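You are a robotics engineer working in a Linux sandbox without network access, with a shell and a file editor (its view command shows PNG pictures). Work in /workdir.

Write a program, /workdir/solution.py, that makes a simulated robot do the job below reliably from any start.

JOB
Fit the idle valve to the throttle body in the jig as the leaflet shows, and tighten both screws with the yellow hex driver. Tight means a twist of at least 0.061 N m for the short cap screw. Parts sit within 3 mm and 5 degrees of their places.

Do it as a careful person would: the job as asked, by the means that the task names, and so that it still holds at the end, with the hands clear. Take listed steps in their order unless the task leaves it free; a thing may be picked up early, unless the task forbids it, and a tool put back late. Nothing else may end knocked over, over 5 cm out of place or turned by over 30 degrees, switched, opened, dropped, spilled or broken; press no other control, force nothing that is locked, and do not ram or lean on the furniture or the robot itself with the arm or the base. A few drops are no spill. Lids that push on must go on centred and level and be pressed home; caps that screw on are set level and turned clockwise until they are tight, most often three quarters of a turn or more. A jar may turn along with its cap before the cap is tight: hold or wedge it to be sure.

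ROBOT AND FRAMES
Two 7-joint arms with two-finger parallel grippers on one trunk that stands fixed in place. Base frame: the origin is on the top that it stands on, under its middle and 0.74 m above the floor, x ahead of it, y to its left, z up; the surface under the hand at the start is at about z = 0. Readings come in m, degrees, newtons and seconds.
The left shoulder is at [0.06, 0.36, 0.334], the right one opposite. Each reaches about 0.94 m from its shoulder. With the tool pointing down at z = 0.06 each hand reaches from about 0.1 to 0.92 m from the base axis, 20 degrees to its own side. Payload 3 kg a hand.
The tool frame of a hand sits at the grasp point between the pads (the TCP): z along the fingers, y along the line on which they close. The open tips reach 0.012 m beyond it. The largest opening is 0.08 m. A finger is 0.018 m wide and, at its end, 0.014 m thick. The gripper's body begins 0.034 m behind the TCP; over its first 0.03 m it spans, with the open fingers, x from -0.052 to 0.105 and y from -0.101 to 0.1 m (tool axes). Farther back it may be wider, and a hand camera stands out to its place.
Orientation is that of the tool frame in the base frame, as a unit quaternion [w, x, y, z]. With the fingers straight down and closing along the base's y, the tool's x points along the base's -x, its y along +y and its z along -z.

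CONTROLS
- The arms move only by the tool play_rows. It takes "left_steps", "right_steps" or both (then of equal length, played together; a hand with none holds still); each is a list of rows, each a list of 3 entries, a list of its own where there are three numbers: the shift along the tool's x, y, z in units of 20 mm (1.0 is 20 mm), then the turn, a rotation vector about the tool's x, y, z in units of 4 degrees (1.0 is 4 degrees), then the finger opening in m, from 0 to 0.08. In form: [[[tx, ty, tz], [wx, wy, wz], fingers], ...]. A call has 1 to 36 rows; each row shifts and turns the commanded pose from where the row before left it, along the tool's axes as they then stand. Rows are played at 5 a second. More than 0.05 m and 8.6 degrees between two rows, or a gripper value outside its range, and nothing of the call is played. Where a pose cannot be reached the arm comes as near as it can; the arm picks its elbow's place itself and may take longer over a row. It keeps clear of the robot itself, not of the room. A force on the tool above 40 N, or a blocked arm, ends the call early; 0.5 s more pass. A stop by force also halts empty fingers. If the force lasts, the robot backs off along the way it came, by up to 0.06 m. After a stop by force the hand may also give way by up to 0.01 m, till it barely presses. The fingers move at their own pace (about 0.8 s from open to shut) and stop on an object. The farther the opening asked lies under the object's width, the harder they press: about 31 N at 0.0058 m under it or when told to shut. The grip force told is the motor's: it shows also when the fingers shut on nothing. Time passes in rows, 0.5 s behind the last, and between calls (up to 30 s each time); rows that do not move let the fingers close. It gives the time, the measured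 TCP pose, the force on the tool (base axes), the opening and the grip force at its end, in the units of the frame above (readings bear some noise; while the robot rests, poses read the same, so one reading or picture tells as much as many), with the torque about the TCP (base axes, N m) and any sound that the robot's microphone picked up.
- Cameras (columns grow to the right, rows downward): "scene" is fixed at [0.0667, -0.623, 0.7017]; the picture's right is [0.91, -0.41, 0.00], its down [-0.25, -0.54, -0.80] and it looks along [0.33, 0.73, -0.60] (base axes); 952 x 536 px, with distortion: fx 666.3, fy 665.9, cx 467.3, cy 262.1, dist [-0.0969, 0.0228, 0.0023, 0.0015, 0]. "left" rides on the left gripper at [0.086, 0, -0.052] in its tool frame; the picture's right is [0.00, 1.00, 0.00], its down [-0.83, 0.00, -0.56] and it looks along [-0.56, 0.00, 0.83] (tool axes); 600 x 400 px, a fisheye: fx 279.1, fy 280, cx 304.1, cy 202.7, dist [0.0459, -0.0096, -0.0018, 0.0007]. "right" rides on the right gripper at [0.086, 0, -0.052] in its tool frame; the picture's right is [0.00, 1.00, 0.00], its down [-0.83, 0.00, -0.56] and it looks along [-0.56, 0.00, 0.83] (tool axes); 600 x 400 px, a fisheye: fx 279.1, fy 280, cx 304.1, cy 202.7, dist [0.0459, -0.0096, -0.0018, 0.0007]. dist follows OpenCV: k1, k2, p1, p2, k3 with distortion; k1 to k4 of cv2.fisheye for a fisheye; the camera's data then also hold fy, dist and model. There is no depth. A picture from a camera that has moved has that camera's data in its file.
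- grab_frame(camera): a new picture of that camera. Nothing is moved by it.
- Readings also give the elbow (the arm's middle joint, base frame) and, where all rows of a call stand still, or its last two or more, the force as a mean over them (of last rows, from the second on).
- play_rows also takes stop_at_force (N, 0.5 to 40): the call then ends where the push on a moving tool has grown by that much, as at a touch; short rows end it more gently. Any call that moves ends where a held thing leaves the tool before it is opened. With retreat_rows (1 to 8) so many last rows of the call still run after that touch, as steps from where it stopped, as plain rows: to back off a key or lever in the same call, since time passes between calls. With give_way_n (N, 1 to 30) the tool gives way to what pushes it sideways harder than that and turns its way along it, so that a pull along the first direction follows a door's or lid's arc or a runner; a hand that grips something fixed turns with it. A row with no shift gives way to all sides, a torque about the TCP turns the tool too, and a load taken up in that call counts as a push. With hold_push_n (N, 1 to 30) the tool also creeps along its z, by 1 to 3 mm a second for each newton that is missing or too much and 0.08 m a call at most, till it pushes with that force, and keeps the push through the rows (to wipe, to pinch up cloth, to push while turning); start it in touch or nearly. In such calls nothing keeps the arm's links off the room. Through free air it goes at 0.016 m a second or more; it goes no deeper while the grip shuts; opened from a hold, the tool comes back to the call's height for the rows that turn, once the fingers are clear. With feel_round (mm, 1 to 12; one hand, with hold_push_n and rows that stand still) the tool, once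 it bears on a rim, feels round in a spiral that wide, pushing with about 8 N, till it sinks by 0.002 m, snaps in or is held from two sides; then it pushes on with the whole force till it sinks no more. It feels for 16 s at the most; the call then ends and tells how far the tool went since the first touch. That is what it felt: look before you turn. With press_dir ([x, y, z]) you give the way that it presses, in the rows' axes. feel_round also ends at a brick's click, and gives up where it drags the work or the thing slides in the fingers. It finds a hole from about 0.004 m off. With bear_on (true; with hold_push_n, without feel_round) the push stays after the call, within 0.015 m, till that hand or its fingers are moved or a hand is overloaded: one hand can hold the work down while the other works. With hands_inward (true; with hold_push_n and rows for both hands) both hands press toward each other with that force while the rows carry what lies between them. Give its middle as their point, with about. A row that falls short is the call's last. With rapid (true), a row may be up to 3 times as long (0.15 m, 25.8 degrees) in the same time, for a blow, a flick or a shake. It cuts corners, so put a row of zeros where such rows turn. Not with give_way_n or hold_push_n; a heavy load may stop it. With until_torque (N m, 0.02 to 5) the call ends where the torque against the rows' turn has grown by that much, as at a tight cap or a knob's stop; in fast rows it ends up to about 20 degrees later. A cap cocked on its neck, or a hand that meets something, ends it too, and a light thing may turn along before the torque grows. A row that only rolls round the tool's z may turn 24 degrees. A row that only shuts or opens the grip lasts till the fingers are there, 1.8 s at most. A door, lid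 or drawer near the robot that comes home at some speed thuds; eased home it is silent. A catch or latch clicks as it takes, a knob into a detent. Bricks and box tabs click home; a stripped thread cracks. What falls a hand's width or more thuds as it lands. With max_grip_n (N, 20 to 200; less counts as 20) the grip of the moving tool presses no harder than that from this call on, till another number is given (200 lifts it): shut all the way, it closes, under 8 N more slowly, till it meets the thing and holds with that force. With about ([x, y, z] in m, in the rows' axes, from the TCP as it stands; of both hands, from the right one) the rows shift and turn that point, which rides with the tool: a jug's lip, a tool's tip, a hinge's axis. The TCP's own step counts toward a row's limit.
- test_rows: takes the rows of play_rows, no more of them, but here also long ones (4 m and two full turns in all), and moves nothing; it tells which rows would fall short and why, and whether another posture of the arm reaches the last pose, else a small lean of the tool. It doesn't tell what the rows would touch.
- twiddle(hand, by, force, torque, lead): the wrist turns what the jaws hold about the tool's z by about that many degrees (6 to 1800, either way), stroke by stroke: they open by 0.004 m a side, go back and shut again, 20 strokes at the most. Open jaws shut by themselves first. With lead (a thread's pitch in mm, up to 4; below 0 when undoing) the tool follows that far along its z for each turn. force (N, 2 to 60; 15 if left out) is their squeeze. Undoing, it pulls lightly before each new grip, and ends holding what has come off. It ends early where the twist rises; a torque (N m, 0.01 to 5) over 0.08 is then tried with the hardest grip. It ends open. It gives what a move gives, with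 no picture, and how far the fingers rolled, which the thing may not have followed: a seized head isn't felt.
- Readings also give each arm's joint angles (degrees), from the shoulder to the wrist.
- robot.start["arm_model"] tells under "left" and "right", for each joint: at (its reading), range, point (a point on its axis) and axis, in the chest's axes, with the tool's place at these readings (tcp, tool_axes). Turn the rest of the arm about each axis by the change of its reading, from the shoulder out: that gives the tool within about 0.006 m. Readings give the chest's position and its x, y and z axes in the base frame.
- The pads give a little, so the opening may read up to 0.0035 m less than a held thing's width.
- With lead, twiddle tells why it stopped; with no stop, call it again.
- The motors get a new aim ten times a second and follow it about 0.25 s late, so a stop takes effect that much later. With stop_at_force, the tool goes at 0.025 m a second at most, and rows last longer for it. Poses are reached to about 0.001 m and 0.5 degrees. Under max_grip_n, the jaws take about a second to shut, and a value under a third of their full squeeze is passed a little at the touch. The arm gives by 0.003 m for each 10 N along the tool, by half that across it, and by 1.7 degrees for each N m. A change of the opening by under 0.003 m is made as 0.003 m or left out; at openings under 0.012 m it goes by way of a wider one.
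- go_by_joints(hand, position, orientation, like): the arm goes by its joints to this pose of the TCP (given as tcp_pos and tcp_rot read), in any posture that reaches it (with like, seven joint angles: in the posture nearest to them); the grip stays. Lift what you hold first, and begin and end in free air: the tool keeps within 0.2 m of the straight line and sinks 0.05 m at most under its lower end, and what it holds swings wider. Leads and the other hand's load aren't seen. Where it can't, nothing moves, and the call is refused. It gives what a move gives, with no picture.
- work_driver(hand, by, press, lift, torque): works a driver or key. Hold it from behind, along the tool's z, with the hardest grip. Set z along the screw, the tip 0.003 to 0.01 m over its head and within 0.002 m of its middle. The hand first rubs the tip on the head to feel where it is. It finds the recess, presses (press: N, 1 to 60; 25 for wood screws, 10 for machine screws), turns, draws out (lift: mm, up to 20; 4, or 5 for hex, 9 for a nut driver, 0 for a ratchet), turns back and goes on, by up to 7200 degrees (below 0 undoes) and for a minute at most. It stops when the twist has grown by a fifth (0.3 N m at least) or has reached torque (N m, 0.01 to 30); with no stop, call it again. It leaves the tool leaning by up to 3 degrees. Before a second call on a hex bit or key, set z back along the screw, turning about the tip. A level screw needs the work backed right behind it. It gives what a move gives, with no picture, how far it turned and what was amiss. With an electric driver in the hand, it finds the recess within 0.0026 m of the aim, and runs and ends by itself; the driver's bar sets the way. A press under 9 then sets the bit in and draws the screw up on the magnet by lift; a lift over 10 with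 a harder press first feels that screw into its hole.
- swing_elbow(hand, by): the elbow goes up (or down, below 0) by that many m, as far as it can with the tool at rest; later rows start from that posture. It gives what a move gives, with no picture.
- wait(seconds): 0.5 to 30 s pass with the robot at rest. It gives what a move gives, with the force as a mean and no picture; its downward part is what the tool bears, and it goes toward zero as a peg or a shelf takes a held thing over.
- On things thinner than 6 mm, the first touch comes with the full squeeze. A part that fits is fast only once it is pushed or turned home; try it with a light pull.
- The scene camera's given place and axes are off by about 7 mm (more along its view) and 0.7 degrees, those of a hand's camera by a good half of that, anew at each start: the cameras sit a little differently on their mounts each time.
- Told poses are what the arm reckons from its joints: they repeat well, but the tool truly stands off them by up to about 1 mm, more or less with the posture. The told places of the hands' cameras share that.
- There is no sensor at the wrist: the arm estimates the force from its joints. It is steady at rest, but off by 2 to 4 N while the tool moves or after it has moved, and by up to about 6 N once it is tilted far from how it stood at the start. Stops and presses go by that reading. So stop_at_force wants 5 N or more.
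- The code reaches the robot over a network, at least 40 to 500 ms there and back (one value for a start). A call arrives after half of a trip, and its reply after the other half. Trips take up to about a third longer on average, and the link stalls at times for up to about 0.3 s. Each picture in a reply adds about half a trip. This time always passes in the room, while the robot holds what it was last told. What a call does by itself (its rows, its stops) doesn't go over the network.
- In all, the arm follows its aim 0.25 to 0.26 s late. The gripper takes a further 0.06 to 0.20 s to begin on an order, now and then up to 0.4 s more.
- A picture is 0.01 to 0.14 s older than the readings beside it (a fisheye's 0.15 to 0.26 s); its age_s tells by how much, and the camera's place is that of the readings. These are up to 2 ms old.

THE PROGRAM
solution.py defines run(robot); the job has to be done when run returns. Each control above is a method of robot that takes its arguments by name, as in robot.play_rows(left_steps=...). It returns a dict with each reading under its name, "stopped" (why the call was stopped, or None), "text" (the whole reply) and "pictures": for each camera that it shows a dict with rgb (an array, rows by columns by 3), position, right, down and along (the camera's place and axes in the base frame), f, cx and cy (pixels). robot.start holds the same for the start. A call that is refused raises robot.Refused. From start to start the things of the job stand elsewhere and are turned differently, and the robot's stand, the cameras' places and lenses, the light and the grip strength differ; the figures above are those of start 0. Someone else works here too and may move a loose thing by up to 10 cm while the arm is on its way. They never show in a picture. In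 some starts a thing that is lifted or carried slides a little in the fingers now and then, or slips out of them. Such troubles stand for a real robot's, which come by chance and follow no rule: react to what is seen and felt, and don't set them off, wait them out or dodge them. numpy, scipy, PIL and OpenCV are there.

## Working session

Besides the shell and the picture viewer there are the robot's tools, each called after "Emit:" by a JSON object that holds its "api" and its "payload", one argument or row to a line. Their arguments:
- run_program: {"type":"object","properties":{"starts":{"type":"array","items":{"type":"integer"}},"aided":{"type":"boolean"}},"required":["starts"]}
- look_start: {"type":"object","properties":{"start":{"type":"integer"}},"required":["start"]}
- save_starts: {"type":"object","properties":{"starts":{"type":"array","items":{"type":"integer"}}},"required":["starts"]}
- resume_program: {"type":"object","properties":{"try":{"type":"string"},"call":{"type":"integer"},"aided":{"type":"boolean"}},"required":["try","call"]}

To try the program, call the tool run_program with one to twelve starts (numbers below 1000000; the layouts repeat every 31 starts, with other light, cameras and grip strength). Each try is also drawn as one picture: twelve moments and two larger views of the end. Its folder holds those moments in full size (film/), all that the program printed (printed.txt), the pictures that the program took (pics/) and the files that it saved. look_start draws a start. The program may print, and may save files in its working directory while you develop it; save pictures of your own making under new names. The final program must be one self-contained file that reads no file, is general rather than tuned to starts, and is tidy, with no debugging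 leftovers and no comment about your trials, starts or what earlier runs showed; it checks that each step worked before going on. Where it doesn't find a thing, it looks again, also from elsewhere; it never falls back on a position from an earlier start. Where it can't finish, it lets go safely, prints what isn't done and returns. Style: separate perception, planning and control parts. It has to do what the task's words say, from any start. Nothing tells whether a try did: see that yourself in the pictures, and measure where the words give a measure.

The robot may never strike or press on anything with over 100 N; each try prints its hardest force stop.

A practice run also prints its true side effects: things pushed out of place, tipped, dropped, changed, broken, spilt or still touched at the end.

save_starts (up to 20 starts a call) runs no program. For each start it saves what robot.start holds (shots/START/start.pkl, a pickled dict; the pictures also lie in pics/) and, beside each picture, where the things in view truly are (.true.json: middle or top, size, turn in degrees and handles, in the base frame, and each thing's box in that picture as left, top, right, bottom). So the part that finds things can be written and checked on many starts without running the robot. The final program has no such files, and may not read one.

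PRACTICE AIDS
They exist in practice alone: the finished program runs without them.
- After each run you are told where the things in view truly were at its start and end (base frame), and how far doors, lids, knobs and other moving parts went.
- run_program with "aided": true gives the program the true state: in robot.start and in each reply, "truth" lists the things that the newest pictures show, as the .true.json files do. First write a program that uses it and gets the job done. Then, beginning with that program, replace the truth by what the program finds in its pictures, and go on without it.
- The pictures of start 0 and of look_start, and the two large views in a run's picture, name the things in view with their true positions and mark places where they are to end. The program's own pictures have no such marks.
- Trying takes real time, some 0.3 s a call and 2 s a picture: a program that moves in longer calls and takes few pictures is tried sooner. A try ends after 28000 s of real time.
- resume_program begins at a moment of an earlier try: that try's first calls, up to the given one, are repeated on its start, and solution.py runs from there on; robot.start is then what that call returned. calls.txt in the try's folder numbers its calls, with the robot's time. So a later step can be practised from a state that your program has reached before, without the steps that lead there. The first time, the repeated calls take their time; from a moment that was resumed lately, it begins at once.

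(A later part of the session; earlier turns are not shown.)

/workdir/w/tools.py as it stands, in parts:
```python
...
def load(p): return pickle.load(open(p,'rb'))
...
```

```bash
cd /workdir; cat > w/lib.py <<'E'
import pickle,glob,os,sys,time,json
_parts=[f for f in ('a_geometry','b_models','c_perception','d_planning','e_control','f_job') if os.path.exists(f'/workdir/src/{f}.py')]
for _f in _parts: exec(compile(open(f'/workdir/src/{_f}.py').read(),f'/workdir/src/{_f}.py','exec'))
np.set_printoptions(precision=3,suppress=True,linewidth=200)
def data(run): return pickle.load(open(glob.glob(f'/workdir/runs/{run}/data.pkl')[0],'rb'))
def bright(im,g=0.8): return np.clip(255*(im/215.)**g,0,255).astype(np.uint8)
def mont(ims,w,path='/workdir/w/a.jpg',k=1):
    ims=list(ims)
    while len(ims)%w: ims.append(0*ims[0])
    im=np.vstack([np.hstack(ims[i:i+w]) for i in range(0,len(ims),w)])
    if im.ndim==3: im=im[:,:,::-1]
    cv2.imwrite(path,cv2.resize(im,None,fx=k,fy=k,interpolation=cv2.INTER_CUBIC) if k!=1 else im,[1,90])
E
cd w; python3 - <<'E'
from lib import *
d=data('024_start5'); print([(p['side'][0],p['tag']) for p in d['pics']])
mont([bright(p['rgb'][::-1,::-1]) for r in ('024_start5','024_start24') for p in data(r)['pics'] if p['tag']=='survey'],2)
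E
head -30 ../runs/024_start5/printed.txt | cut -c1-170
```

```text
[('l', 'survey'), ('l', 'survey'), ('r', 'survey'), ('r', 'survey'), ('l', 'jig'), ('l', 'jig'), ('l', 'jig'), ('l', 'jig'), ('l', 'valve slide'), ('l', 'valve slide'), ('l', 'stepper motor'), ('l', 'stepper motor'), ('l', 'retaining plate'), ('l', 'retaining plate'), ('r', 'jig'), ('r', 'jig'), ('r', 'jig'), ('r', 'jig'), ('r', 'short cap screw'), ('r', 'short cap screw'), ('r', 'short cap screw'), ('r', 'short cap screw'), ('r', 'small hex driver'), ('r', 'small hex driver')]
right legs 1 hops 1 plan 0.0 dt 1.8 err [ 0.1  0.2  0.1  0.1 -0.  -0. ] [-30. -51.  -3. 154.  -3.  76. -31.] cost 1.2
survey [0.03 0.03] 0 left legs 1 hops 1 plan 0.0 dt 1.3 err [0.2 0.2 0.1 0.  0.1 0. ] [ 36.  -8.  10. 127.  16.  76.  40.] cost 0.7
survey [ 0.03       -0.02631023] 0 left legs 1 hops 1 plan 0.0 dt 1.9 err [ 0.2 -0.1  0.7  0.2 -0.2  0. ] [  9. -34.   8. 148.  10.  84.  12.] cost 0.8
left legs 1 hops 1 plan 0.0 dt 2.0 err [-0.1  0.3  0.1  0.2  0.1  0.2] [-30. -50.  -3. 154.  -2.  76. -31.] cost 1.2
survey [ 0.03       -0.00883511] 0 right legs 1 hops 2 plan 0.0 dt 2.9 err [-0.4  0.   0.6 -0.1 -0.2 -0.1] [ 16. -30.   9. 146.  12.  83.  19.] cost 0.9
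survey [ 0.03       -0.03501752] 0 right legs 1 hops 1 plan 0.0 dt 2.2 err [-0.1  0.   0.1 -0.  -0.1  0.2] [ -0. -36.  -9. 150.  -7.  86.  -4.] cost 0.8
right legs 1 hops 1 plan 0.0 dt 1.7 err [-0.1  0.7 -0.4 -0.1  0.1  0.2] [-30. -51.  -3. 154.  -2.  76. -31.] cost 1.2
jig view 0.4 left legs 1 hops 3 plan 0.0 dt 6.5 err [ 0.8  0.9  0.1 -0.  -0.1 -0.3] [ 43.  20.  31. 118. -30.  66.  37.] cost 1.3
jig view 0.4 left legs 1 hops 1 plan 0.0 dt 3.9 err [ 0.2 -0.3  0.5 -0.   0.1  0. ] [ 45.   6.  10. 138.  41.  41. -40.] cost 1.1
jig view 0.5 left legs 1 hops 1 plan 0.0 dt 4.2 err [-0.4  0.   0.   0.2 -0.1 -0.2] [ 68.  21.  -1. 101.  -2.  84.  78.] cost 2.3
jig view 0.4 left legs 1 hops 1 plan 0.0 dt 4.4 err [-0.4 -0.1  0.3 -0.   0.3 -0.1] [ 47.  24.  19. 110.  -1.  74. -58.] cost 1.1
valve slide view 0.8 left legs 2 hops 2 plan 0.1 dt 4.2 err [-0.3  0.4  0.1  0.   0.1  0.1] [ 24.  19.  20. 139.  47.  40. -33.] cost 1.3
valve slide view 0.8 left legs 2 hops 2 plan 0.1 dt 4.2 err [ 1.1 -0.1  0.2  0.2  0.  -0. ] [ 49.   9.   7. 151.  18.  16.  36.] cost 2.5
stepper motor view 0.6    posture off [ 4.  0. -4. -0.  1.  0. -1.] [ 38.   4.  13. 135.  25.  15.  14.]
   posture off [ 11.   0. -11.   0.  -1.  -0.   1.] [ 26.  -2.  20. 120.  31.  14.  -8.]
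   posture off [ 6. -0. -6.  0.  0.  0. -0.] [ 32.   2.  18. 137.  33.  23. -37.]
left legs 2 hops 4 plan 0.0 dt 6.7 err [0.2 0.3 0.7 0.1 0.1 0.1] [ 38.   7.  16. 154.  34.  31. -66.] cost 1.3
stepper motor view 0.6    posture off [ 4. -0. -3.  0.  1. -0. -0.] [ 58.   7.  10. 155. -48.  29.  24.]
left legs 1 hops 1 plan 0.0 dt 3.6 err [-0.7 -0.1 -0.3 -0.1  0.  -0. ] [ 62.   7.   6. 155. -48.  29.  24.] cost 2.4
retaining plate view 0.7    posture off [-7.  0.  7. -0. -0. -0.  0.] [ 55.   2.   6. 160.  21.  40. -79.]
left legs 1 hops 1 plan 0.0 dt 4.1 err [-0.5  0.7  0.5  0.  -0.   0. ] [ 48.   2.  13. 160.  20.  40. -79.] cost 1.6
retaining plate view 0.6 left legs 1 hops 1 plan 0.0 dt 3.3 err [-0.1  0.2 -0.   0.1  0.  -0.1] [ 50.   0.  14. 163.   1.  30.   2.] cost 3.3
left legs 2 hops 4 plan 0.1 dt 6.2 err [-0.7 -1.2  0.2 -0.2 -0.2  0.1] [-24. -51.  -7. 154.  -6.  76. -58.] cost 1.4
jig view 0.4 right legs 1 hops 2 plan 0.0 dt 4.7 err [-0.9  0.3 -0.1 -0.  -0.1 -0. ] [ 60.  -2.   5. 147. -24.  53.  28.] cost 1.4
jig view 0.4 right legs 1 hops 1 plan 0.0 dt 3.0 err [-0.5  0.5  0.2 -0.   0.  -0.2] [ 30.  -3.   3. 152.  48.  55. -40.] cost 1.2
jig view 0.4 right legs 1 hops 1 plan 0.0 dt 3.6 err [ 0.1 -0.7 -0.  -0.1  0.1  0.1] [ 65.  19.   6. 113. -16.  94.  28.] cost 1.7
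jig view 0.4 right legs 1 hops 1 plan 0.0 dt 2.4 err [ 0.  -0.2  0.3  0.   0.1 -0.1] [ 35.  23.  13. 120.   9.  83. -22.] cost 0.7
short cap screw view 0.5    posture off [-4. -0.  4. -0. -1.  0.  0.] [ 46.   3.  19. 164. -11.  38.  53.]
right legs 2 hops 3 plan 0.5 dt 6.3 err [ 0.2 -0.6 -0.2  0.1 -0.1  0.1] [ 42.   3.  23. 164. -12.  39.  53.] cost 3.0
short cap screw view 0.6    posture off [ 5.  0. -5. -0. -0.  0.  0.] [-10.   1.  74. 155. -36.  32. -24.]
```

View /workdir/w/a.jpg

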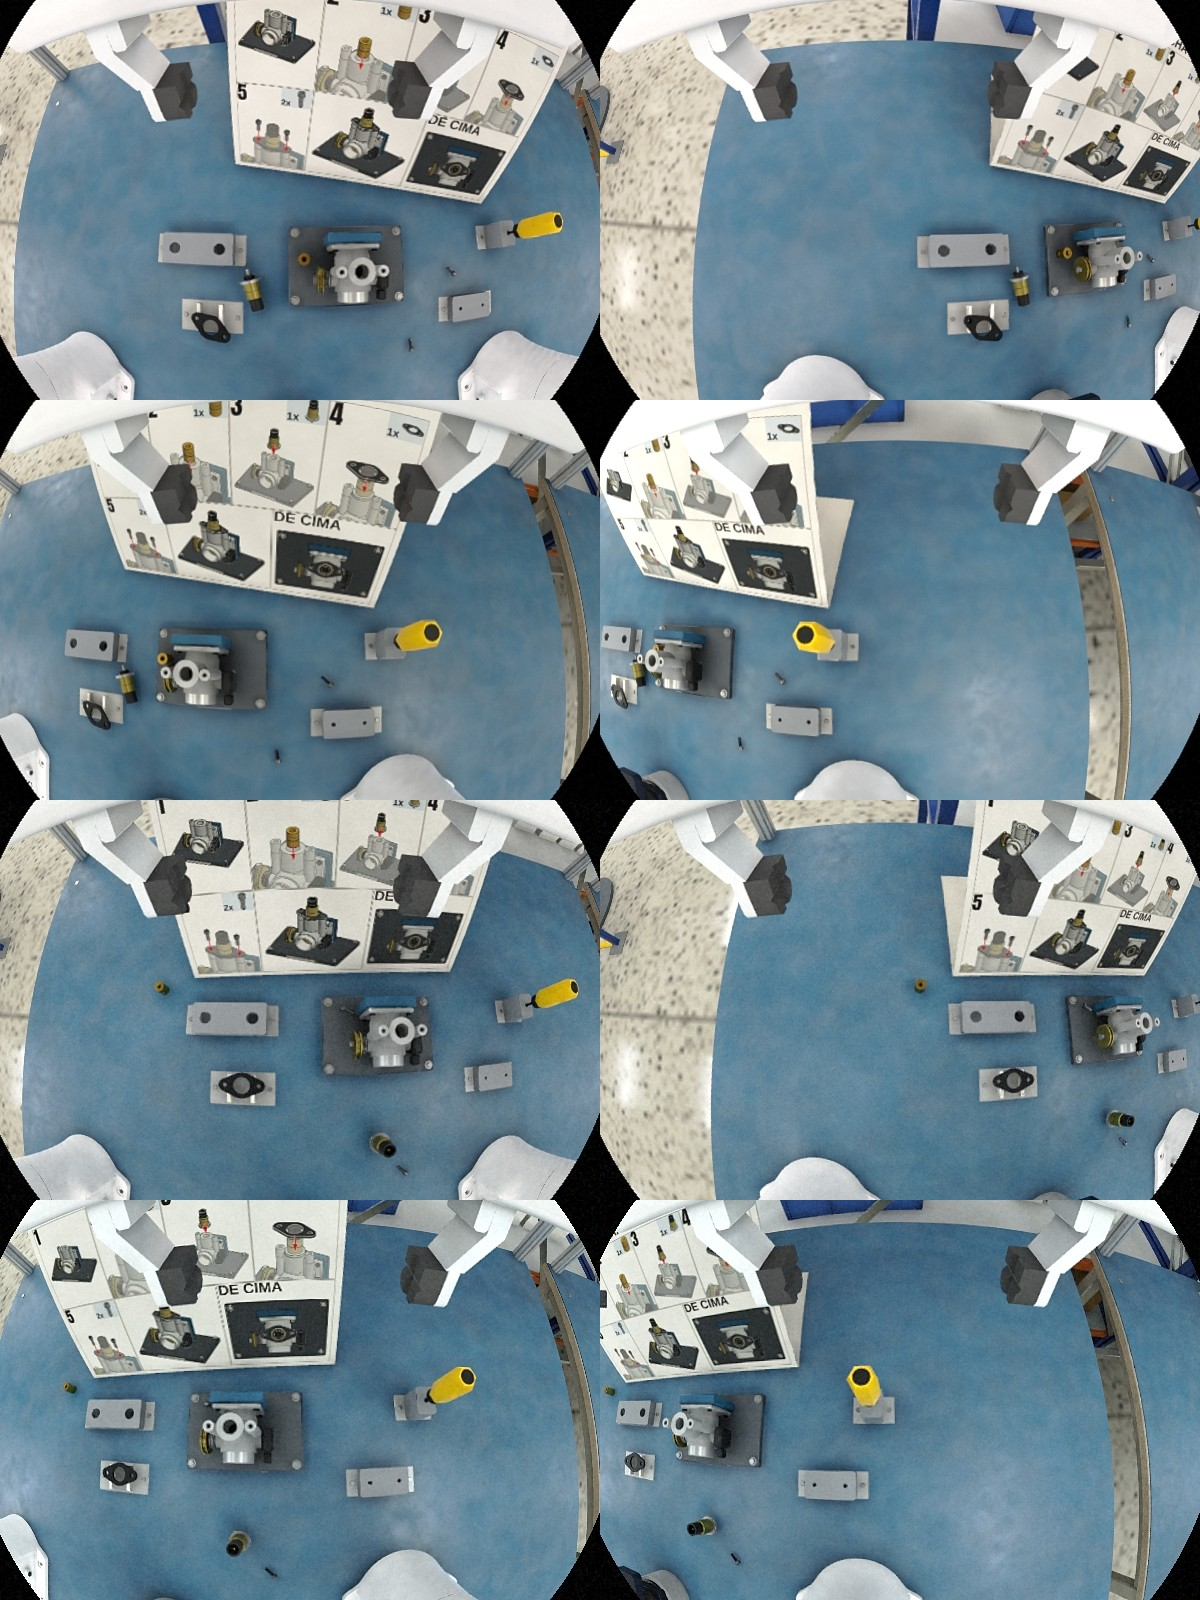

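```bash
cd /workdir/w; python3 - <<'E'
from lib import *
mont([bright(p['rgb'][::-1,::-1][150:350,200:400]) for r in ('024_start5','024_start24') for p in data(r)['pics'] if p['tag'] not in('survey','jig')],6,k=1.6)
E
```

```text
(no output)
```

View /workdir/w/a.jpg

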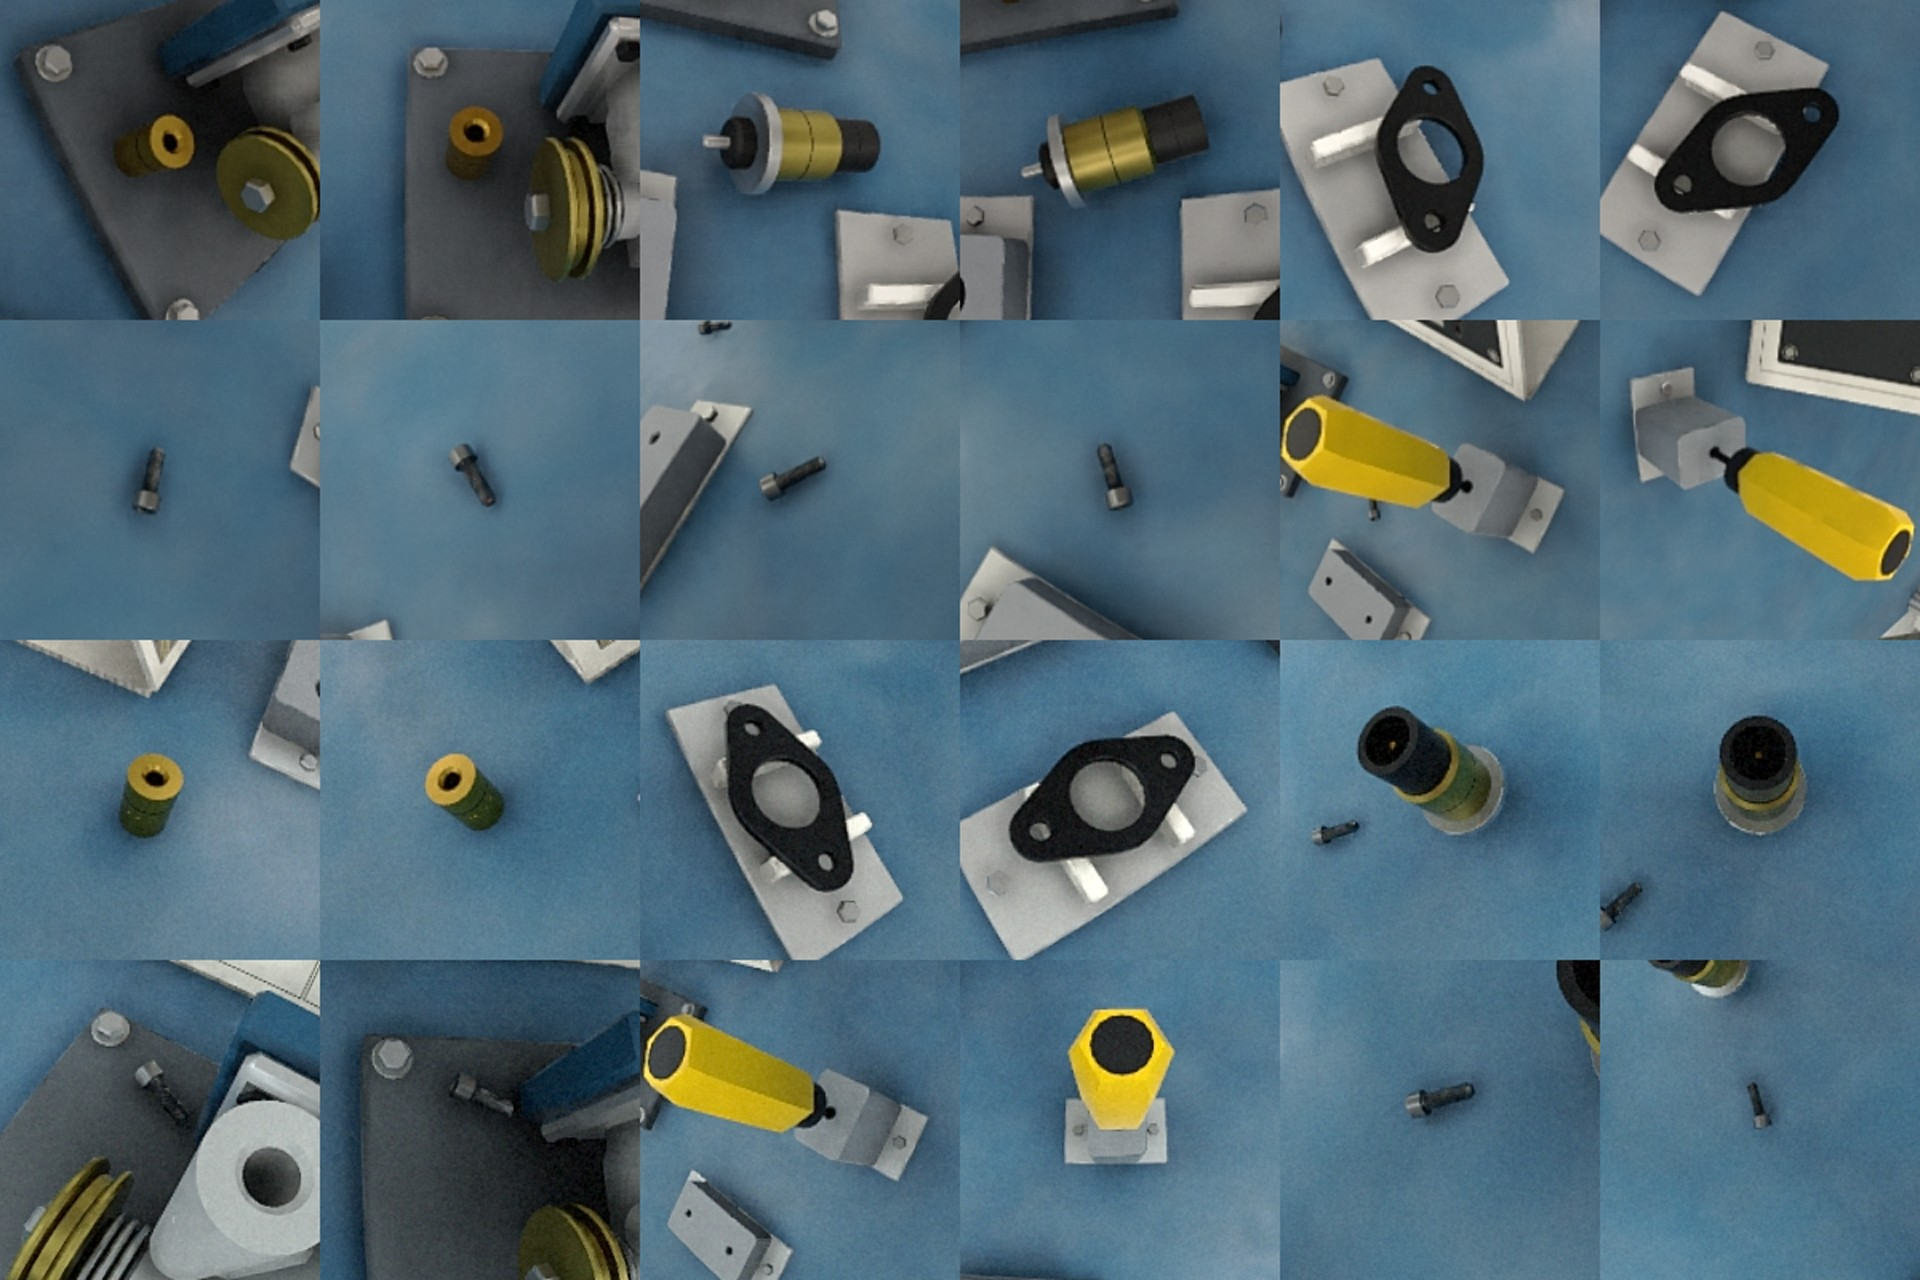

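Emit:
{"api": "run_program", "payload": {
  "starts": [8,11,19,21,25,26,28,30,0,1,2,3],
  "aided": true
}}

```text
start 8: the program ran to its end; ended at 121 s after 72 calls; force stops 0; side effects: none; picture: runs/025_start8/film.png
truly, at the start (base frame, m): valve slide middle [0.435, 0.154, 0.012], turned -145.0 degrees; retaining plate middle [0.29, 0.225, 0.016], turned -90.0 degrees; short cap screw middle [0.311, -0.219, 0.005], turned 48.0 degrees; short cap screw middle [0.322, -0.139, 0.003], turned -177.0 degrees; small hex driver middle [0.4, -0.235, 0.08], turned -90.0 degrees; idle valve leaflet middle [0.661, -0.025, 0.133], turned -89.0 degrees
truly, at the end (base frame, m): valve slide middle [0.435, 0.154, 0.012], turned -145.0 degrees; stepper motor middle [0.152, 0.007, 0.03], turned 122.0 degrees; retaining plate middle [0.29, 0.225, 0.016], turned -90.0 degrees; short cap screw middle [0.311, -0.219, 0.005], turned 48.0 degrees; short cap screw middle [0.322, -0.139, 0.003], turned -177.0 degrees; small hex driver middle [0.4, -0.235, 0.08], turned -90.0 degrees
t 3.4 err [-0.7 -0.5 -0.1  0.  -0.2  0.1] [ 16.   7.  12. 154.  13.  47. -74.] cost 0.8
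retaining plate view 0.5 left legs 1 hops 1 plan 0.0 dt 3.1 err [ 0.1  0.7 -0.3  0.2 -0.1 -0.1] [  6.   2.   3. 166.  62.  36. -27.] cost 2.6
stepper motor view 0.5 left legs 2 hops 4 plan 0.0 dt 8.2 err [ 0.3 -0.5 -0.8  0.   0.2  0.2] [ 53.  18.  18. 134.   9.  57. -62.] cost 0.8
stepper motor view 1.4 left legs 1 hops 1 plan 0.1 dt 3.8 err [-0.3 -0.4  0.4  0.1  0.3  0.3] [ 50.   4.  17. 156.  47.  25. -12.] cost 1.8
left legs 1 hops 3 plan 0.0 dt 5.6 err [-0.1 -0.8 -0.1  0.   0.  -0.2] [-24. -51.  -7. 154.  -6.  77. -57.] cost 1.4
jig view 0.4 right legs 1 hops 3 plan 0.0 dt 6.1 err [ 1.2  0.2  0.1  0.   0.3 -0.2] [ 39.  18.  23. 121. -31.  61.  26.] cost 1.0
jig view 0.4 right legs 1 hops 1 plan 0.0 dt 4.2 err [-0.   0.4  0.1  0.   0.1 -0. ] [ 28.  11.  15. 131.  34.  47. -46.] cost 0.8
jig view 0.4 right legs 1 hops 1 plan 0.0 dt 3.6 err [ 0.5 -0.   0.1 -0.1 -0.1  0. ] [  42.    6.   29.  129.  -39.   64. -120.] cost 2.0
jig view 0.4 right legs 1 hops 1 plan 0.0 dt 2.6 err [-0.3 -0.3  0.  -0.1  0.1  0.1] [ 40.  12.  16. 125.  -4.  58. -95.] cost 0.5
short cap screw view 0.8    posture off [-9. -0.  9. -0.  0.  0. -0.] [  35.    1.   -2.  133.   -5.   40. -110.]
right legs 2 hops 2 plan 0.0 dt 4.6 err [-1.1 -1.   0.2 -0.1 -0.1  0.1] [  29.   11.   10.  150.  -11.   53. -114.] cost 4.6
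short cap screw view 0.6 right legs 3 hops 4 plan 0.1 dt 9.3 err [-0.3  0.1  0.3 -0.   0.2  0. ] [-18.  22.   4. 151.  53.  61.  -4.] cost 5.8
short cap screw view 1.0    posture off [-4. -0.  4.  0. -0. -0.  0.] [ -5.   4.   8. 145.  45.  47. -18.]
   posture off [-4.  0.  3. -0. -2.  0.  1.] [ 20.  11.  16. 150.  14.  32. -39.]
right legs 2 hops 3 plan 0.0 dt 5.9 err [-0.6  0.2  0.4  0.1  0.3 -0. ] [ 17.  12.  20. 150.  12.  32. -37.] cost 1.0
short cap screw view 1.1 right legs 1 hops 1 plan 0.0 dt 3.3 err [-0.2 -0.6  0.2  0.   0.1 -0. ] [ 41.  15.  12. 148. -42.  40.   3.] cost 2.9
small hex driver view 0.5    posture off [ 6. -0. -6.  0. -1. -0.  0.] [  15.   -6.    2.  144.    6.   58. -105.]
right legs 2 hops 2 plan 0.1 dt 5.4 err [ 0.1  0.  -0.2  0.1  0.1 -0. ] [  20.   -6.   -4.  144.    5.   58. -104.] cost 0.9
small hex driver view 0.4 right legs 1 hops 1 plan 0.0 dt 3.3 err [-0.1 -0.3 -0.3 -0.  -0.2  0.1] [ -6. -13.   7. 155.  38.  52. -38.] cost 1.6
right legs 1 hops 1 plan 0.0 dt 2.5 err [-0.4 -0.1  0.  -0.2 -0.2  0.1] [-30. -51.  -3. 154.  -2.  76. -31.] cost 1.2
t 120.4

start 11: the program ran to its end; ended at 120 s after 73 calls; force stops 0; side effects: none; picture: runs/025_start11/film.png
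truly, at the start (base frame, m): valve slide middle [0.256, 0.166, 0.012], turned -160.0 degrees; stepper motor middle [0.327, -0.114, 0.013], turned 5.0 degrees; retaining plate middle [0.29, 0.225, 0.016], turned -90.0 degrees; short cap screw middle [0.184, 0.041, 0.003], turned 166.0 degrees; short cap screw middle [0.164, -0.19, 0.003], turned 139.0 degrees; idle valve leaflet middle [0.562, -0.071, 0.133], turned -97.0 degrees; small hex driver middle [0.4, -0.235, 0.08], turned -90.0 degrees
truly, at the end (base frame, m): valve slide middle [0.256, 0.166, 0.012], turned -160.0 degrees; stepper motor middle [0.327, -0.114, 0.013], turned 5.0 degrees; retaining plate middle [0.29, 0.225, 0.016], turned -90.0 degrees; short cap screw middle [0.184, 0.041, 0.003], turned 166.0 degrees; short cap screw middle [0.126, -0.268, 0.004], turned 138.0 degrees; small hex driver middle [0.4, -0.235, 0.08], turned -90.0 degrees
 [  6.   2.   3. 165.  62.  36. -26.]
left legs 1 hops 1 plan 0.1 dt 3.0 err [ 0.3  0.2  0.2  0.1  0.2 -0.2] [ 10.   2.  -1. 165.  62.  37. -26.] cost 2.6
short cap screw view 0.9    posture off [ 6.  0. -6. -0. -0.  0.  0.] [  8.   1.   8. 142.  52.  36. -34.]
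   posture off [ 11.   0. -11.   0.  -0.  -0.   0.] [  6.  -1.  18. 118.  42.  35. -41.]
left legs 2 hops 4 plan 0.2 dt 8.2 err [ 0.7 -0.1 -0.2  0.   0.3  0.4] [ 44.  20.  22. 137.   3.  52. -64.] cost 0.9
short cap screw view 0.6    posture off [-4.  0.  4.  0. -1. -1.  1.] [ 41.   8.  20. 157.  49.  22. -20.]
left legs 2 hops 2 plan 0.1 dt 5.9 err [-0.  -0.3 -0.2 -0.1 -0.1  0.1] [ 37.   8.  24. 157.  48.  22. -20.] cost 1.8
left legs 1 hops 3 plan 0.0 dt 5.5 err [ 0.2 -0.2 -0.5 -0.1 -0.1 -0.1] [-24. -51.  -7. 154.  -6.  76. -58.] cost 1.3
jig view 0.5 right legs 1 hops 3 plan 0.0 dt 6.9 err [ 0.6 -0.4  0.4  0.1  0.2  0. ] [ 39.  18.  23. 120. -32.  61.  26.] cost 1.0
jig view 1.6 right legs 1 hops 1 plan 0.1 dt 4.3 err [-0.3  0.2 -0.1 -0.1 -0.   0.2] [ 28.  10.  14. 131.  34.  47. -46.] cost 0.8
jig view 0.5 right legs 1 hops 1 plan 0.0 dt 3.5 err [-0.2 -0.9 -0.  -0.3  0.1  0.1] [  43.    6.   29.  129.  -39.   64. -119.] cost 2.0
jig view 0.4 right legs 1 hops 1 plan 0.0 dt 2.6 err [-0.3 -0.3 -0.1 -0.1 -0.   0.1] [ 40.  12.  16. 125.  -3.  58. -95.] cost 0.5
stepper motor view 0.7 right legs 2 hops 2 plan 0.0 dt 4.7 err [ 0.2 -0.5 -0.  -0.1 -0.3  0. ] [ 18.  10.  17. 149.  35.  34. -59.] cost 0.8
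stepper motor view 0.6 right legs 1 hops 1 plan 0.0 dt 3.9 err [-0.3  0.2 -0.4 -0.   0.  -0. ] [ 38.   7.   4. 155. -12.  21.  23.] cost 2.2
short cap screw view 0.5    posture off [ 11.   0. -11.  -0.   0.   0.  -0.] [ 24.  -0.  17. 156. -15.  27. -17.]
right legs 2 hops 2 plan 0.1 dt 4.9 err [-0.2  0.4  0.2  0.2 -0.  -0. ] [ 37.  11.  26. 157.  -5.  50. -63.] cost 1.7
short cap screw view 0.4 right legs 2 hops 2 plan 0.3 dt 4.9 err [ 0.5  0.1  0.3 -0.3 -0.2  0.2] [ 27.   6.  19. 164.  23.  40. -38.] cost 3.3
small hex driver view 0.9    posture off [-7.  0.  7. -0. -0.  0.  0.] [ 19.  -1.  20. 151.  15.  66. -76.]
right legs 2 hops 3 plan 0.5 dt 6.3 err [ 0.7 -0.1 -0.8  0.  -0.   0.2] [  13.   -6.    4.  144.    6.   58. -105.] cost 0.7
small hex driver view 0.8 right legs 1 hops 1 plan 0.0 dt 3.3 err [ 0.1 -0.3 -0.4 -0.2 -0.   0.1] [ -6. -13.   6. 155.  37.  52. -38.] cost 1.6
right legs 1 hops 1 plan 0.0 dt 2.5 err [ 0.3 -0.2 -0.1  0.   0.  -0.2] [-30. -51.  -3. 154.  -2.  76. -31.] cost 1.2
t 119.6

start 19: the program ran to its end; ended at 109 s after 70 calls; force stops 0; side effects: none; picture: runs/025_start19/film.png
truly, at the start (base frame, m): valve slide middle [0.413, 0.15, 0.012], turned 55.0 degrees; stepper motor middle [0.29, 0.315, 0.03], turned 59.0 degrees; retaining plate middle [0.29, 0.225, 0.016], turned -90.0 degrees; short cap screw middle [0.366, -0.359, 0.003], turned -177.0 degrees; short cap screw middle [0.349, 0.107, 0.014], turned -166.0 degrees; idle valve leaflet middle [0.601, -0.093, 0.133], turned -84.0 degrees; small hex driver middle [0.4, -0.235, 0.08], turned -90.0 degrees
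truly, at the end (base frame, m): valve slide middle [0.413, 0.15, 0.012], turned 55.0 degrees; stepper motor middle [0.29, 0.315, 0.03], turned 59.0 degrees; retaining plate middle [0.29, 0.225, 0.016], turned -90.0 degrees; short cap screw middle [0.366, -0.359, 0.003], turned -177.0 degrees; short cap screw middle [0.349, 0.107, 0.014], turned -166.0 degrees; small hex driver middle [0.4, -0.235, 0.08], turned -90.0 degrees
0.2 -0.7  0.3  0.  -0.1] [-14.   2.  -3. 164.  51.  48. -47.] cost 2.8
retaining plate view 0.5    posture off [-19.   0.  18.   0.  -1.  -0.   1.] [ 30.   2.   4. 159.   5.  42. -92.]
left legs 1 hops 1 plan 0.0 dt 2.6 err [-0.3  0.   0.  -0.3  0.1  0.2] [ 12.   2.  22. 159.   4.  42. -91.] cost 1.0
retaining plate view 0.7    posture off [-4.  0.  4.  0. -0. -1.  0.] [  6.   7.   1. 160.  52.  44. -50.]
left legs 2 hops 2 plan 0.0 dt 4.4 err [ 0.6  0.4  0.8  0.  -0.1 -0. ] [  3.   7.   5. 160.  52.  44. -50.] cost 1.9
short cap screw view 0.9    posture off [-6.  0.  6. -0. -0. -0.  0.] [ 10.   4.  -0. 159.  54.  29. -62.]
left legs 3 hops 3 plan 0.4 dt 7.0 err [-0.5  0.1 -0.2 -0.1  0.1  0.1] [ 21.   7.  20. 155.  38.  17. -60.] cost 1.2
short cap screw view 1.8    posture off [-8.  0.  8. -0. -0.  0.  0.] [ 28.   0.  15. 155.  41.  -8. -26.]
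left legs 3 hops 3 plan 0.1 dt 7.3 err [-0.1 -0.5  0.1 -0.1  0.1 -0. ] [ 29.   6.  12. 159.  49.   9.  20.] cost 2.8
left legs 1 hops 2 plan 0.0 dt 5.0 err [ 0.  -0.1  0.4  0.2 -0.1  0.2] [-30. -51.  -3. 154.  -2.  76. -32.] cost 1.4
jig view 0.6 right legs 1 hops 3 plan 0.0 dt 6.4 err [-0.1 -0.3 -0.1 -0.   0.  -0.2] [ 38.  18.  24. 120. -32.  61.  26.] cost 1.0
jig view 0.6 right legs 1 hops 1 plan 0.0 dt 3.8 err [ 0.  -0.7  0.9 -0.  -0.  -0. ] [ 28.  11.  14. 131.  34.  47. -46.] cost 0.8
jig view 0.5 right legs 1 hops 1 plan 0.0 dt 3.2 err [-0.3 -0.2 -0.2 -0.1  0.  -0.1] [  43.    5.   29.  129.  -39.   63. -120.] cost 2.0
jig view 0.5 right legs 1 hops 1 plan 0.0 dt 2.1 err [ 0.3 -0.4  0.1 -0.2 -0.   0.2] [ 41.  13.  15. 124.  -3.  58. -95.] cost 0.5
short cap screw view 0.4 right legs 2 hops 2 plan 0.0 dt 4.6 err [-0.2  0.5  0.2 -0.   0.1 -0. ] [  1.   9.  -3. 152.  20.  40. -82.] cost 0.6
short cap screw view 0.4 right legs 1 hops 1 plan 0.0 dt 3.4 err [ 0.1 -0.3  0.   0.1  0.1 -0.1] [ -1.   5.  -6. 161.  50.  26. -30.] cost 2.0
small hex driver view 0.4    posture off [ 5. -0. -5.  0. -0. -0. -0.] [ -6.  -1.  -0. 162.  28.  52. -76.]
   posture off [-4. -0.  4. -0.  1.  0. -1.] [  15.   -6.    2.  144.    6.   58. -105.]
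right legs 2 hops 2 plan 0.0 dt 3.9 err [-0.9 -0.1 -0.8 -0.1  0.  -0.3] [  11.   -6.    6.  144.    7.   58. -105.] cost 0.7
small hex driver view 0.9 right legs 1 hops 1 plan 0.0 dt 3.0 err [ 0.1 -0.5 -0.1 -0.1 -0.2 -0. ] [ -7. -13.   8. 155.  38.  52. -38.] cost 1.6
right legs 1 hops 1 plan 0.0 dt 2.0 err [ 0.   0.2  0.1 -0.3 -0.1  0.1] [-30. -51.  -3. 154.  -2.  76. -31.] cost 1.2
t 108.6

start 21: the program ran to its end; ended at 111 s after 75 calls; force stops 0; side effects: none; picture: runs/025_start21/film.png
truly, at the start (base frame, m): valve slide middle [0.342, 0.091, 0.024], turned -73.0 degrees; stepper motor middle [0.237, 0.047, 0.03], turned 36.0 degrees; retaining plate middle [0.29, 0.225, 0.016], turned -90.0 degrees; short cap screw middle [0.308, -0.296, 0.003], turned -157.0 degrees; short cap screw middle [0.258, -0.26, 0.003], turned -58.0 degrees; small hex driver middle [0.4, -0.235, 0.08], turned -90.0 degrees; idle valve leaflet middle [0.54, 0.15, 0.133], turned -90.0 degrees
truly, at the end (base frame, m): valve slide middle [0.342, 0.091, 0.024], turned -73.0 degrees; stepper motor middle [0.237, 0.047, 0.03], turned 36.0 degrees; retaining plate middle [0.29, 0.225, 0.016], turned -90.0 degrees; short cap screw middle [0.308, -0.296, 0.003], turned -157.0 degrees; short cap screw middle [0.258, -0.26, 0.003], turned -58.0 degrees; small hex driver middle [0.4, -0.235, 0.08], turned -90.0 degrees
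4.]
left legs 2 hops 2 plan 0.1 dt 4.9 err [-1.1 -0.3 -0.2 -0.1  0.1 -0.2] [ 22.   7.   6. 154.  13.  47. -74.] cost 0.8
retaining plate view 0.5    posture off [ 6.  0. -5. -0.  0.  0.  0.] [  6.   2.   3. 165.  62.  36. -26.]
left legs 1 hops 1 plan 0.0 dt 2.8 err [ 0.1 -0.7  0.3  0.   0.1 -0.2] [ 11.   2.  -2. 165.  62.  37. -26.] cost 2.6
left legs 2 hops 3 plan 0.0 dt 6.5 err [-0.2 -0.6  0.3  0.1 -0.2  0.3] [-30. -51.  -3. 155.  -2.  76. -31.] cost 1.4
jig view 0.8 right legs 1 hops 3 plan 0.1 dt 6.2 err [ 0.2 -0.7  0.3 -0.2  0.   0.1] [ 39.  18.  23. 121. -31.  61.  26.] cost 1.0
jig view 0.4 right legs 1 hops 1 plan 0.0 dt 3.7 err [ 0.1  0.5  0.  -0.   0.2  0.1] [ 28.  11.  15. 131.  34.  47. -46.] cost 0.8
jig view 1.8 right legs 1 hops 1 plan 0.0 dt 3.2 err [ 0.2 -0.2  0.5 -0.  -0.2 -0.2] [  43.    6.   29.  129.  -39.   64. -120.] cost 2.0
jig view 0.7 right legs 1 hops 1 plan 0.0 dt 2.1 err [ 0.5 -0.2  0.4 -0.  -0.1  0.2] [ 40.  12.  15. 125.  -3.  58. -95.] cost 0.5
short cap screw view 0.5    posture off [-6.  0.  6.  0. -1. -0.  1.] [ 46.   0.   9. 135.   3.  35. -87.]
   posture off [-8.  0.  8. -0. -0.  0. -0.] [ 31.   2.  -8. 134.   5.  39. -88.]
   posture off [-10.  -0.  10.   0.  -1.  -0.   0.] [ 16.   3. -25. 132.   7.  43. -89.]
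   posture off [ 8.  0. -8. -0.  1.  0. -0.] [  3.   3.   2. 163.  40.  34. -70.]
right legs 3 hops 4 plan 0.3 dt 6.9 err [-0.2  0.5  0.  -0.1 -0.1  0.1] [ 11.   3.  -6. 163.  41.  35. -70.] cost 1.5
short cap screw view 0.5    posture off [-10.   0.  10.   0.   1.  -0.  -1.] [  9.  -3. -28. 139.  11.  48. -51.]
   posture off [-15.  -0.  15.   0.  -0.   0.   0.] [ 30.   0. -15. 147.   2.  39. -24.]
right legs 3 hops 4 plan 0.3 dt 10.1 err [-0.2  0.5 -0.4 -0.  -0.  -0.1] [ 42.   6.   7. 162. -54.  49.  14.] cost 3.9
short cap screw view 0.8 right legs 1 hops 1 plan 0.0 dt 1.8 err [-0.6  0.4  0.   0.   0.2  0.1] [ 40.   9.   7. 160. -39.  44.  32.] cost 2.1
short cap screw view 0.5 right legs 1 hops 1 plan 0.0 dt 2.9 err [-0.3  0.3 -0.5  0.  -0.1 -0. ] [ 33.  14.  13. 150. -21.  59. -32.] cost 2.5
small hex driver view 0.8 right legs 2 hops 2 plan 0.4 dt 4.4 err [ 0.5  0.1 -0.1 -0.  -0.1 -0.2] [  18.   -6.   -1.  144.    6.   58. -105.] cost 0.7
small hex driver view 0.4 right legs 1 hops 1 plan 0.0 dt 2.8 err [-0.2  0.3 -0.3 -0.   0.1  0.3] [ -7. -13.   8. 155.  38.  52. -38.] cost 1.6
right legs 1 hops 1 plan 0.0 dt 2.0 err [-0.2 -0.1  0.  -0.3  0.1  0.1] [-30. -51.  -3. 154.  -2.  76. -31.] cost 1.2
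t 111.2

start 25: the program ran to its end; ended at 115 s after 70 calls; force stops 0; side effects: none; picture: runs/025_start25/film.png
truly, at the start (base frame, m): valve slide middle [0.353, -0.135, 0.024], turned -21.0 degrees; stepper motor middle [0.373, 0.27, 0.03], turned -47.0 degrees; retaining plate middle [0.288, 0.119, 0.016], turned -97.0 degrees; short cap screw middle [0.429, 0.031, 0.003], turned -136.0 degrees; short cap screw middle [0.432, -0.011, 0.003], turned 10.0 degrees; small hex driver middle [0.4, -0.335, 0.08], turned -90.0 degrees; idle valve leaflet middle [0.583, 0.033, 0.133], turned -87.0 degrees
truly, at the end (base frame, m): valve slide middle [0.353, -0.135, 0.024], turned -21.0 degrees; stepper motor middle [0.373, 0.27, 0.03], turned -47.0 degrees; retaining plate middle [0.288, 0.119, 0.016], turned -97.0 degrees; short cap screw middle [0.429, 0.031, 0.003], turned -136.0 degrees; short cap screw middle [0.432, -0.011, 0.003], turned 10.0 degrees; small hex driver middle [0.4, -0.335, 0.08], turned -90.0 degrees
.1
short cap screw view 0.6    posture off [-4.  0.  4. -0. -1.  0.  0.] [ 42.   7.  -1. 130. -23.  44.   3.]
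left legs 2 hops 2 plan 0.1 dt 4.6 err [ 0.5  0.2  0.3 -0.2  0.1 -0.1] [ 40.  24.   1. 127.  -7.  36.  49.] cost 1.5
short cap screw view 1.2    posture off [ 3.  0. -3. -0. -0.  0.  0.] [ 17.  -2.  17. 120.  18.  25. -42.]
left legs 2 hops 2 plan 0.4 dt 6.2 err [-0.3 -0.4 -0.9  0.   0.  -0.1] [ 19.  25.  25. 131.   2.  27. -76.] cost 1.4
short cap screw view 1.5 left legs 1 hops 1 plan 0.0 dt 3.7 err [-0.1  0.1 -0.  -0.  -0.  -0.1] [ 29.  17.  13. 126.   3.  42. -23.] cost 5.8
   posture off [ 4. -0. -4.  0. -0. -0.  0.] [ 12.  -6.   6. 136.   0.  53. -35.]
left legs 1 hops 3 plan 0.0 dt 4.7 err [-0.1  0.   0.5  0.2 -0.1  0.1] [-24. -51.  -8. 154.  -6.  77. -58.] cost 1.4
jig view 0.4    posture off [-4. -0.  4.  0. -0. -0.  0.] [ 48.   1.  -1. 142. -15.  45.  31.]
right legs 1 hops 2 plan 0.0 dt 5.1 err [ 0.9 -0.1  0.1 -0.1  0.   0.1] [ 44.   0.   3. 142. -15.  45.  32.] cost 1.0
jig view 0.3 right legs 1 hops 1 plan 0.0 dt 3.8 err [ 0.7 -0.2 -0.7 -0.  -0.1 -0.1] [ 18.   9.   7. 136.  41.  60. -39.] cost 0.8
jig view 0.4 right legs 1 hops 1 plan 0.0 dt 2.9 err [ 0.1  0.1  0.3  0.3 -0.1  0.1] [ 57.  25.   6. 104. -23.  96.  21.] cost 1.6
jig view 0.4 right legs 1 hops 1 plan 0.0 dt 3.0 err [-0.3 -0.5  0.1  0.  -0.  -0.2] [ 34.  24.  13. 112.  -2.  82. -49.] cost 0.7
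valve slide view 1.4    posture off [ 7. -0. -7.  0. -1. -0.  0.] [ 37.  -0.  -4. 133.  32.  12. -31.]
right legs 2 hops 4 plan 0.1 dt 9.0 err [ 0.3 -0.1 -0.5 -0.2 -0.2  0.2] [ 23.   8.   4. 151.  44.  32. -19.] cost 1.8
valve slide view 0.8    posture off [-3. -0.  3. -0.  0.  0. -1.] [ 24.   0.  -5. 116.  25.   3.  16.]
   posture off [-3.  0.  4.  0.  0. -0.  0.] [ 28.   1.  -1. 139.  20.   8.  33.]
   posture off [-3.  0.  3. -0. -1.  0.  0.] [ 32.   2.   2. 162.  15.  13.  51.]
right legs 2 hops 4 plan 0.1 dt 8.1 err [-0.5  0.5 -0.4  0.   0.   0. ] [ 29.   2.   6. 162.  14.  13.  51.] cost 3.0
small hex driver view 0.4    posture off [ 4. -0. -4.  0. -1. -0.  0.] [ 13.  -4.  -1. 143.  15.  41.   5.]
right legs 2 hops 2 plan 0.1 dt 5.8 err [ 0.1 -0.   0.5 -0.   0.  -0.2] [ -3.   7.   1. 131.   7.  74. -68.] cost 0.8
small hex driver view 0.4 right legs 1 hops 1 plan 0.0 dt 2.7 err [ 0.   0.5 -0.2  0.   0.1  0.3] [-15. -13.   1. 155.  30.  54. -12.] cost 1.8
right legs 1 hops 1 plan 0.0 dt 2.2 err [ 0.4  0.  -0.2 -0.1  0.  -0.1] [-29. -51.  -4. 154.  -3.  76. -31.] cost 1.2
t 114.7

start 26: the program ran to its end; ended at 109 s after 70 calls; force stops 0; side effects: none; picture: runs/025_start26/film.png
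truly, at the start (base frame, m): valve slide middle [0.291, 0.034, 0.008], turned 49.0 degrees; stepper motor middle [0.106, 0.038, 0.03], turned 95.0 degrees; retaining plate middle [0.29, 0.125, 0.016], turned -90.0 degrees; short cap screw middle [0.451, -0.027, 0.003], turned 88.0 degrees; short cap screw middle [0.388, -0.006, 0.015], turned -57.0 degrees; idle valve leaflet middle [0.651, -0.081, 0.133], turned -94.0 degrees; small hex driver middle [0.4, -0.335, 0.08], turned -90.0 degrees
truly, at the end (base frame, m): valve slide middle [0.291, 0.034, 0.008], turned 49.0 degrees; stepper motor middle [0.106, 0.038, 0.03], turned 95.0 degrees; retaining plate middle [0.29, 0.125, 0.016], turned -90.0 degrees; short cap screw middle [0.451, -0.027, 0.003], turned 88.0 degrees; short cap screw middle [0.388, -0.006, 0.015], turned -57.0 degrees; small hex driver middle [0.4, -0.335, 0.08], turned -90.0 degrees
1 plan 0.0 dt 3.2 err [-0.3 -0.3 -0.1 -0.1 -0.1  0.1] [ 45.   2.  23. 160.  57.  32. -19.] cost 2.3
retaining plate view 1.3 left legs 1 hops 1 plan 0.0 dt 3.1 err [ 0.1 -0.4 -0.4  0.  -0.2  0. ] [ 32.  10.  13. 148.   8.  45. -83.] cost 0.7
retaining plate view 0.5 left legs 1 hops 1 plan 0.0 dt 2.7 err [ 0.1  0.2 -0.2  0.1 -0.1  0. ] [ 25.   4.  11. 158.  57.  30. -55.] cost 1.6
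short cap screw view 1.7    posture off [ 9.  0. -9. -0. -0.  0.  0.] [ 12.   1.  16. 147.  59.  24. -21.]
left legs 2 hops 2 plan 0.2 dt 4.3 err [-0.5  0.1  0.2  0.1  0.1 -0.1] [ 30.  26.  12. 128.  25.  20. -21.] cost 0.8
short cap screw view 0.6 left legs 2 hops 3 plan 0.0 dt 5.5 err [-0.3  0.2  0.3 -0.  -0.  -0.2] [ 49.  43.   0.  94. -14.  66.  34.] cost 1.8
short cap screw view 0.9    posture off [-3. -0.  3. -0.  0.  0. -0.] [ 51.  -2.   3. 119.  14.  50. -22.]
left legs 2 hops 2 plan 0.1 dt 4.8 err [0.5 0.3 0.4 0.3 0.  0. ] [ 31.  22.   9. 132.  44.  33. -37.] cost 1.4
short cap screw view 0.8    posture off [ 3.  0. -3.  0. -0. -0.  1.] [ 25.  -3.  18. 146.  30.  32. -36.]
left legs 3 hops 3 plan 0.1 dt 6.7 err [-0.5  0.6 -0.2 -0.1 -0.1 -0.2] [ 45.  16.  -0. 141.   8.  19.  68.] cost 2.5
left legs 1 hops 2 plan 0.0 dt 4.1 err [-0.4  0.  -0.5  0.2  0.1 -0. ] [-20. -51. -11. 154.  -8.  77.   5.] cost 1.5
jig view 0.4    posture off [-3. -0.  3.  0. -0. -0.  0.] [ 48.   1.  -1. 142. -15.  45.  31.]
right legs 1 hops 2 plan 0.0 dt 5.1 err [ 0.4 -0.  -0.3  0.1 -0.2  0.2] [ 45.   0.   3. 142. -16.  45.  32.] cost 1.0
jig view 0.6    posture off [ 4. -0. -4. -0.  0.  1. -0.] [ 16.   9.   9. 136.  40.  60. -39.]
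right legs 1 hops 1 plan 0.0 dt 3.1 err [ 0.3  0.  -0.6  0.1  0.4 -0.1] [ 20.   9.   5. 136.  41.  60. -39.] cost 0.8
jig view 0.4 right legs 1 hops 1 plan 0.0 dt 3.0 err [ 0.5 -0.5  0.3  0.   0.2  0.1] [ 58.  25.   4. 104. -22.  96.  21.] cost 1.6
jig view 0.6 right legs 1 hops 1 plan 0.0 dt 3.0 err [ 0.9  1.1 -0.1 -0.1 -0.1 -0.1] [ 32.  24.  14. 112.  -2.  82. -48.] cost 0.7
small hex driver view 0.4 right legs 1 hops 1 plan 0.0 dt 3.7 err [-0.5 -0.6  0.3  0.1 -0.1  0. ] [   6.   -9.   -2.  147.    2.   58. -115.] cost 0.8
small hex driver view 0.3    posture off [ 3.  0. -4.  0. -0. -0.  0.] [-14. -10.  -1. 152.  29.  57. -46.]
right legs 1 hops 1 plan 0.0 dt 3.0 err [-0.5 -0.3 -0.  -0.4 -0.1 -0. ] [-11. -10.  -4. 152.  28.  57. -46.] cost 1.1
right legs 1 hops 1 plan 0.0 dt 2.3 err [-0.6  0.2  0.3 -0.1 -0.1 -0. ] [-28. -51.  -4. 154.  -3.  76. -60.] cost 1.2
t 108.5

start 28: the program ran to its end; ended at 98 s after 65 calls; force stops 0; side effects: none; picture: runs/025_start28/film.png
truly, at the start (base frame, m): valve slide middle [0.338, -0.062, 0.024], turned 84.0 degrees; stepper motor middle [0.432, 0.252, 0.03], turned 38.0 degrees; retaining plate middle [0.29, 0.075, 0.016], turned -90.0 degrees; short cap screw middle [0.268, 0.003, 0.003], turned 57.0 degrees; short cap screw middle [0.383, -0.017, 0.003], turned -172.0 degrees; idle valve leaflet middle [0.549, -0.046, 0.133], turned -91.0 degrees; small hex driver middle [0.4, -0.385, 0.08], turned -90.0 degrees
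truly, at the end (base frame, m): valve slide middle [0.338, -0.062, 0.024], turned 84.0 degrees; stepper motor middle [0.432, 0.252, 0.03], turned 38.0 degrees; retaining plate middle [0.29, 0.075, 0.016], turned -90.0 degrees; short cap screw middle [0.268, 0.003, 0.003], turned 57.0 degrees; short cap screw middle [0.383, -0.017, 0.003], turned -172.0 degrees; small hex driver middle [0.4, -0.385, 0.08], turned -90.0 degrees
  0.2  0.  -0. ] [ 15.   6.  -2. 152.  19.  24.  -7.] cost 1.3
retaining plate view 0.6    posture off [-3.  0.  3.  0. -1. -0.  1.] [ 33.   8.  16. 150.  19.  34. -85.]
left legs 1 hops 1 plan 0.0 dt 3.2 err [ 0.1  0.4  0.3 -0.2  0.1  0. ] [ 30.   8.  19. 150.  18.  34. -84.] cost 1.0
retaining plate view 1.6 left legs 1 hops 1 plan 0.1 dt 3.7 err [-0.5  0.  -0.   0.1  0.  -0.2] [ 40.   6.   9. 156.   8.  18.   9.] cost 1.7
short cap screw view 0.5 left legs 1 hops 1 plan 0.0 dt 2.8 err [ 0.   0.5  0.4  0.   0.2 -0.2] [ 24.  18.  29. 142.  19.  31. -54.] cost 1.0
short cap screw view 0.6 left legs 1 hops 1 plan 0.0 dt 3.4 err [-0.3 -0.1 -0.5  0.2  0.2 -0.1] [ 57.  18.   7. 139. -29.  35.  31.] cost 1.7
short cap screw view 0.8 left legs 2 hops 2 plan 0.0 dt 4.8 err [-0.2 -0.2 -0.1 -0.   0.1 -0.2] [ 22.  22.  26. 137.   4.  23. -73.] cost 1.3
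short cap screw view 0.8 left legs 1 hops 1 plan 0.0 dt 2.8 err [ 0.3 -0.1  0.5  0.2  0.1 -0.2] [ 38.  20.  12. 140.  61.   8. -20.] cost 1.8
   posture off [ 6.  0. -6. -0. -1. -0.  1.] [ 17.  -4.   6. 145.  38.  31. -33.]
left legs 1 hops 3 plan 0.0 dt 5.3 err [-0.2 -1.4  0.2  0.2 -0.5  0.1] [-24. -51.  -8. 154.  -6.  77. -58.] cost 1.4
jig view 0.6 right legs 1 hops 2 plan 0.0 dt 3.7 err [ 0.2  0.8  0.2  0.4 -0.1  0.2] [ 35.  -5.   8. 149. -16.  42.  28.] cost 1.0
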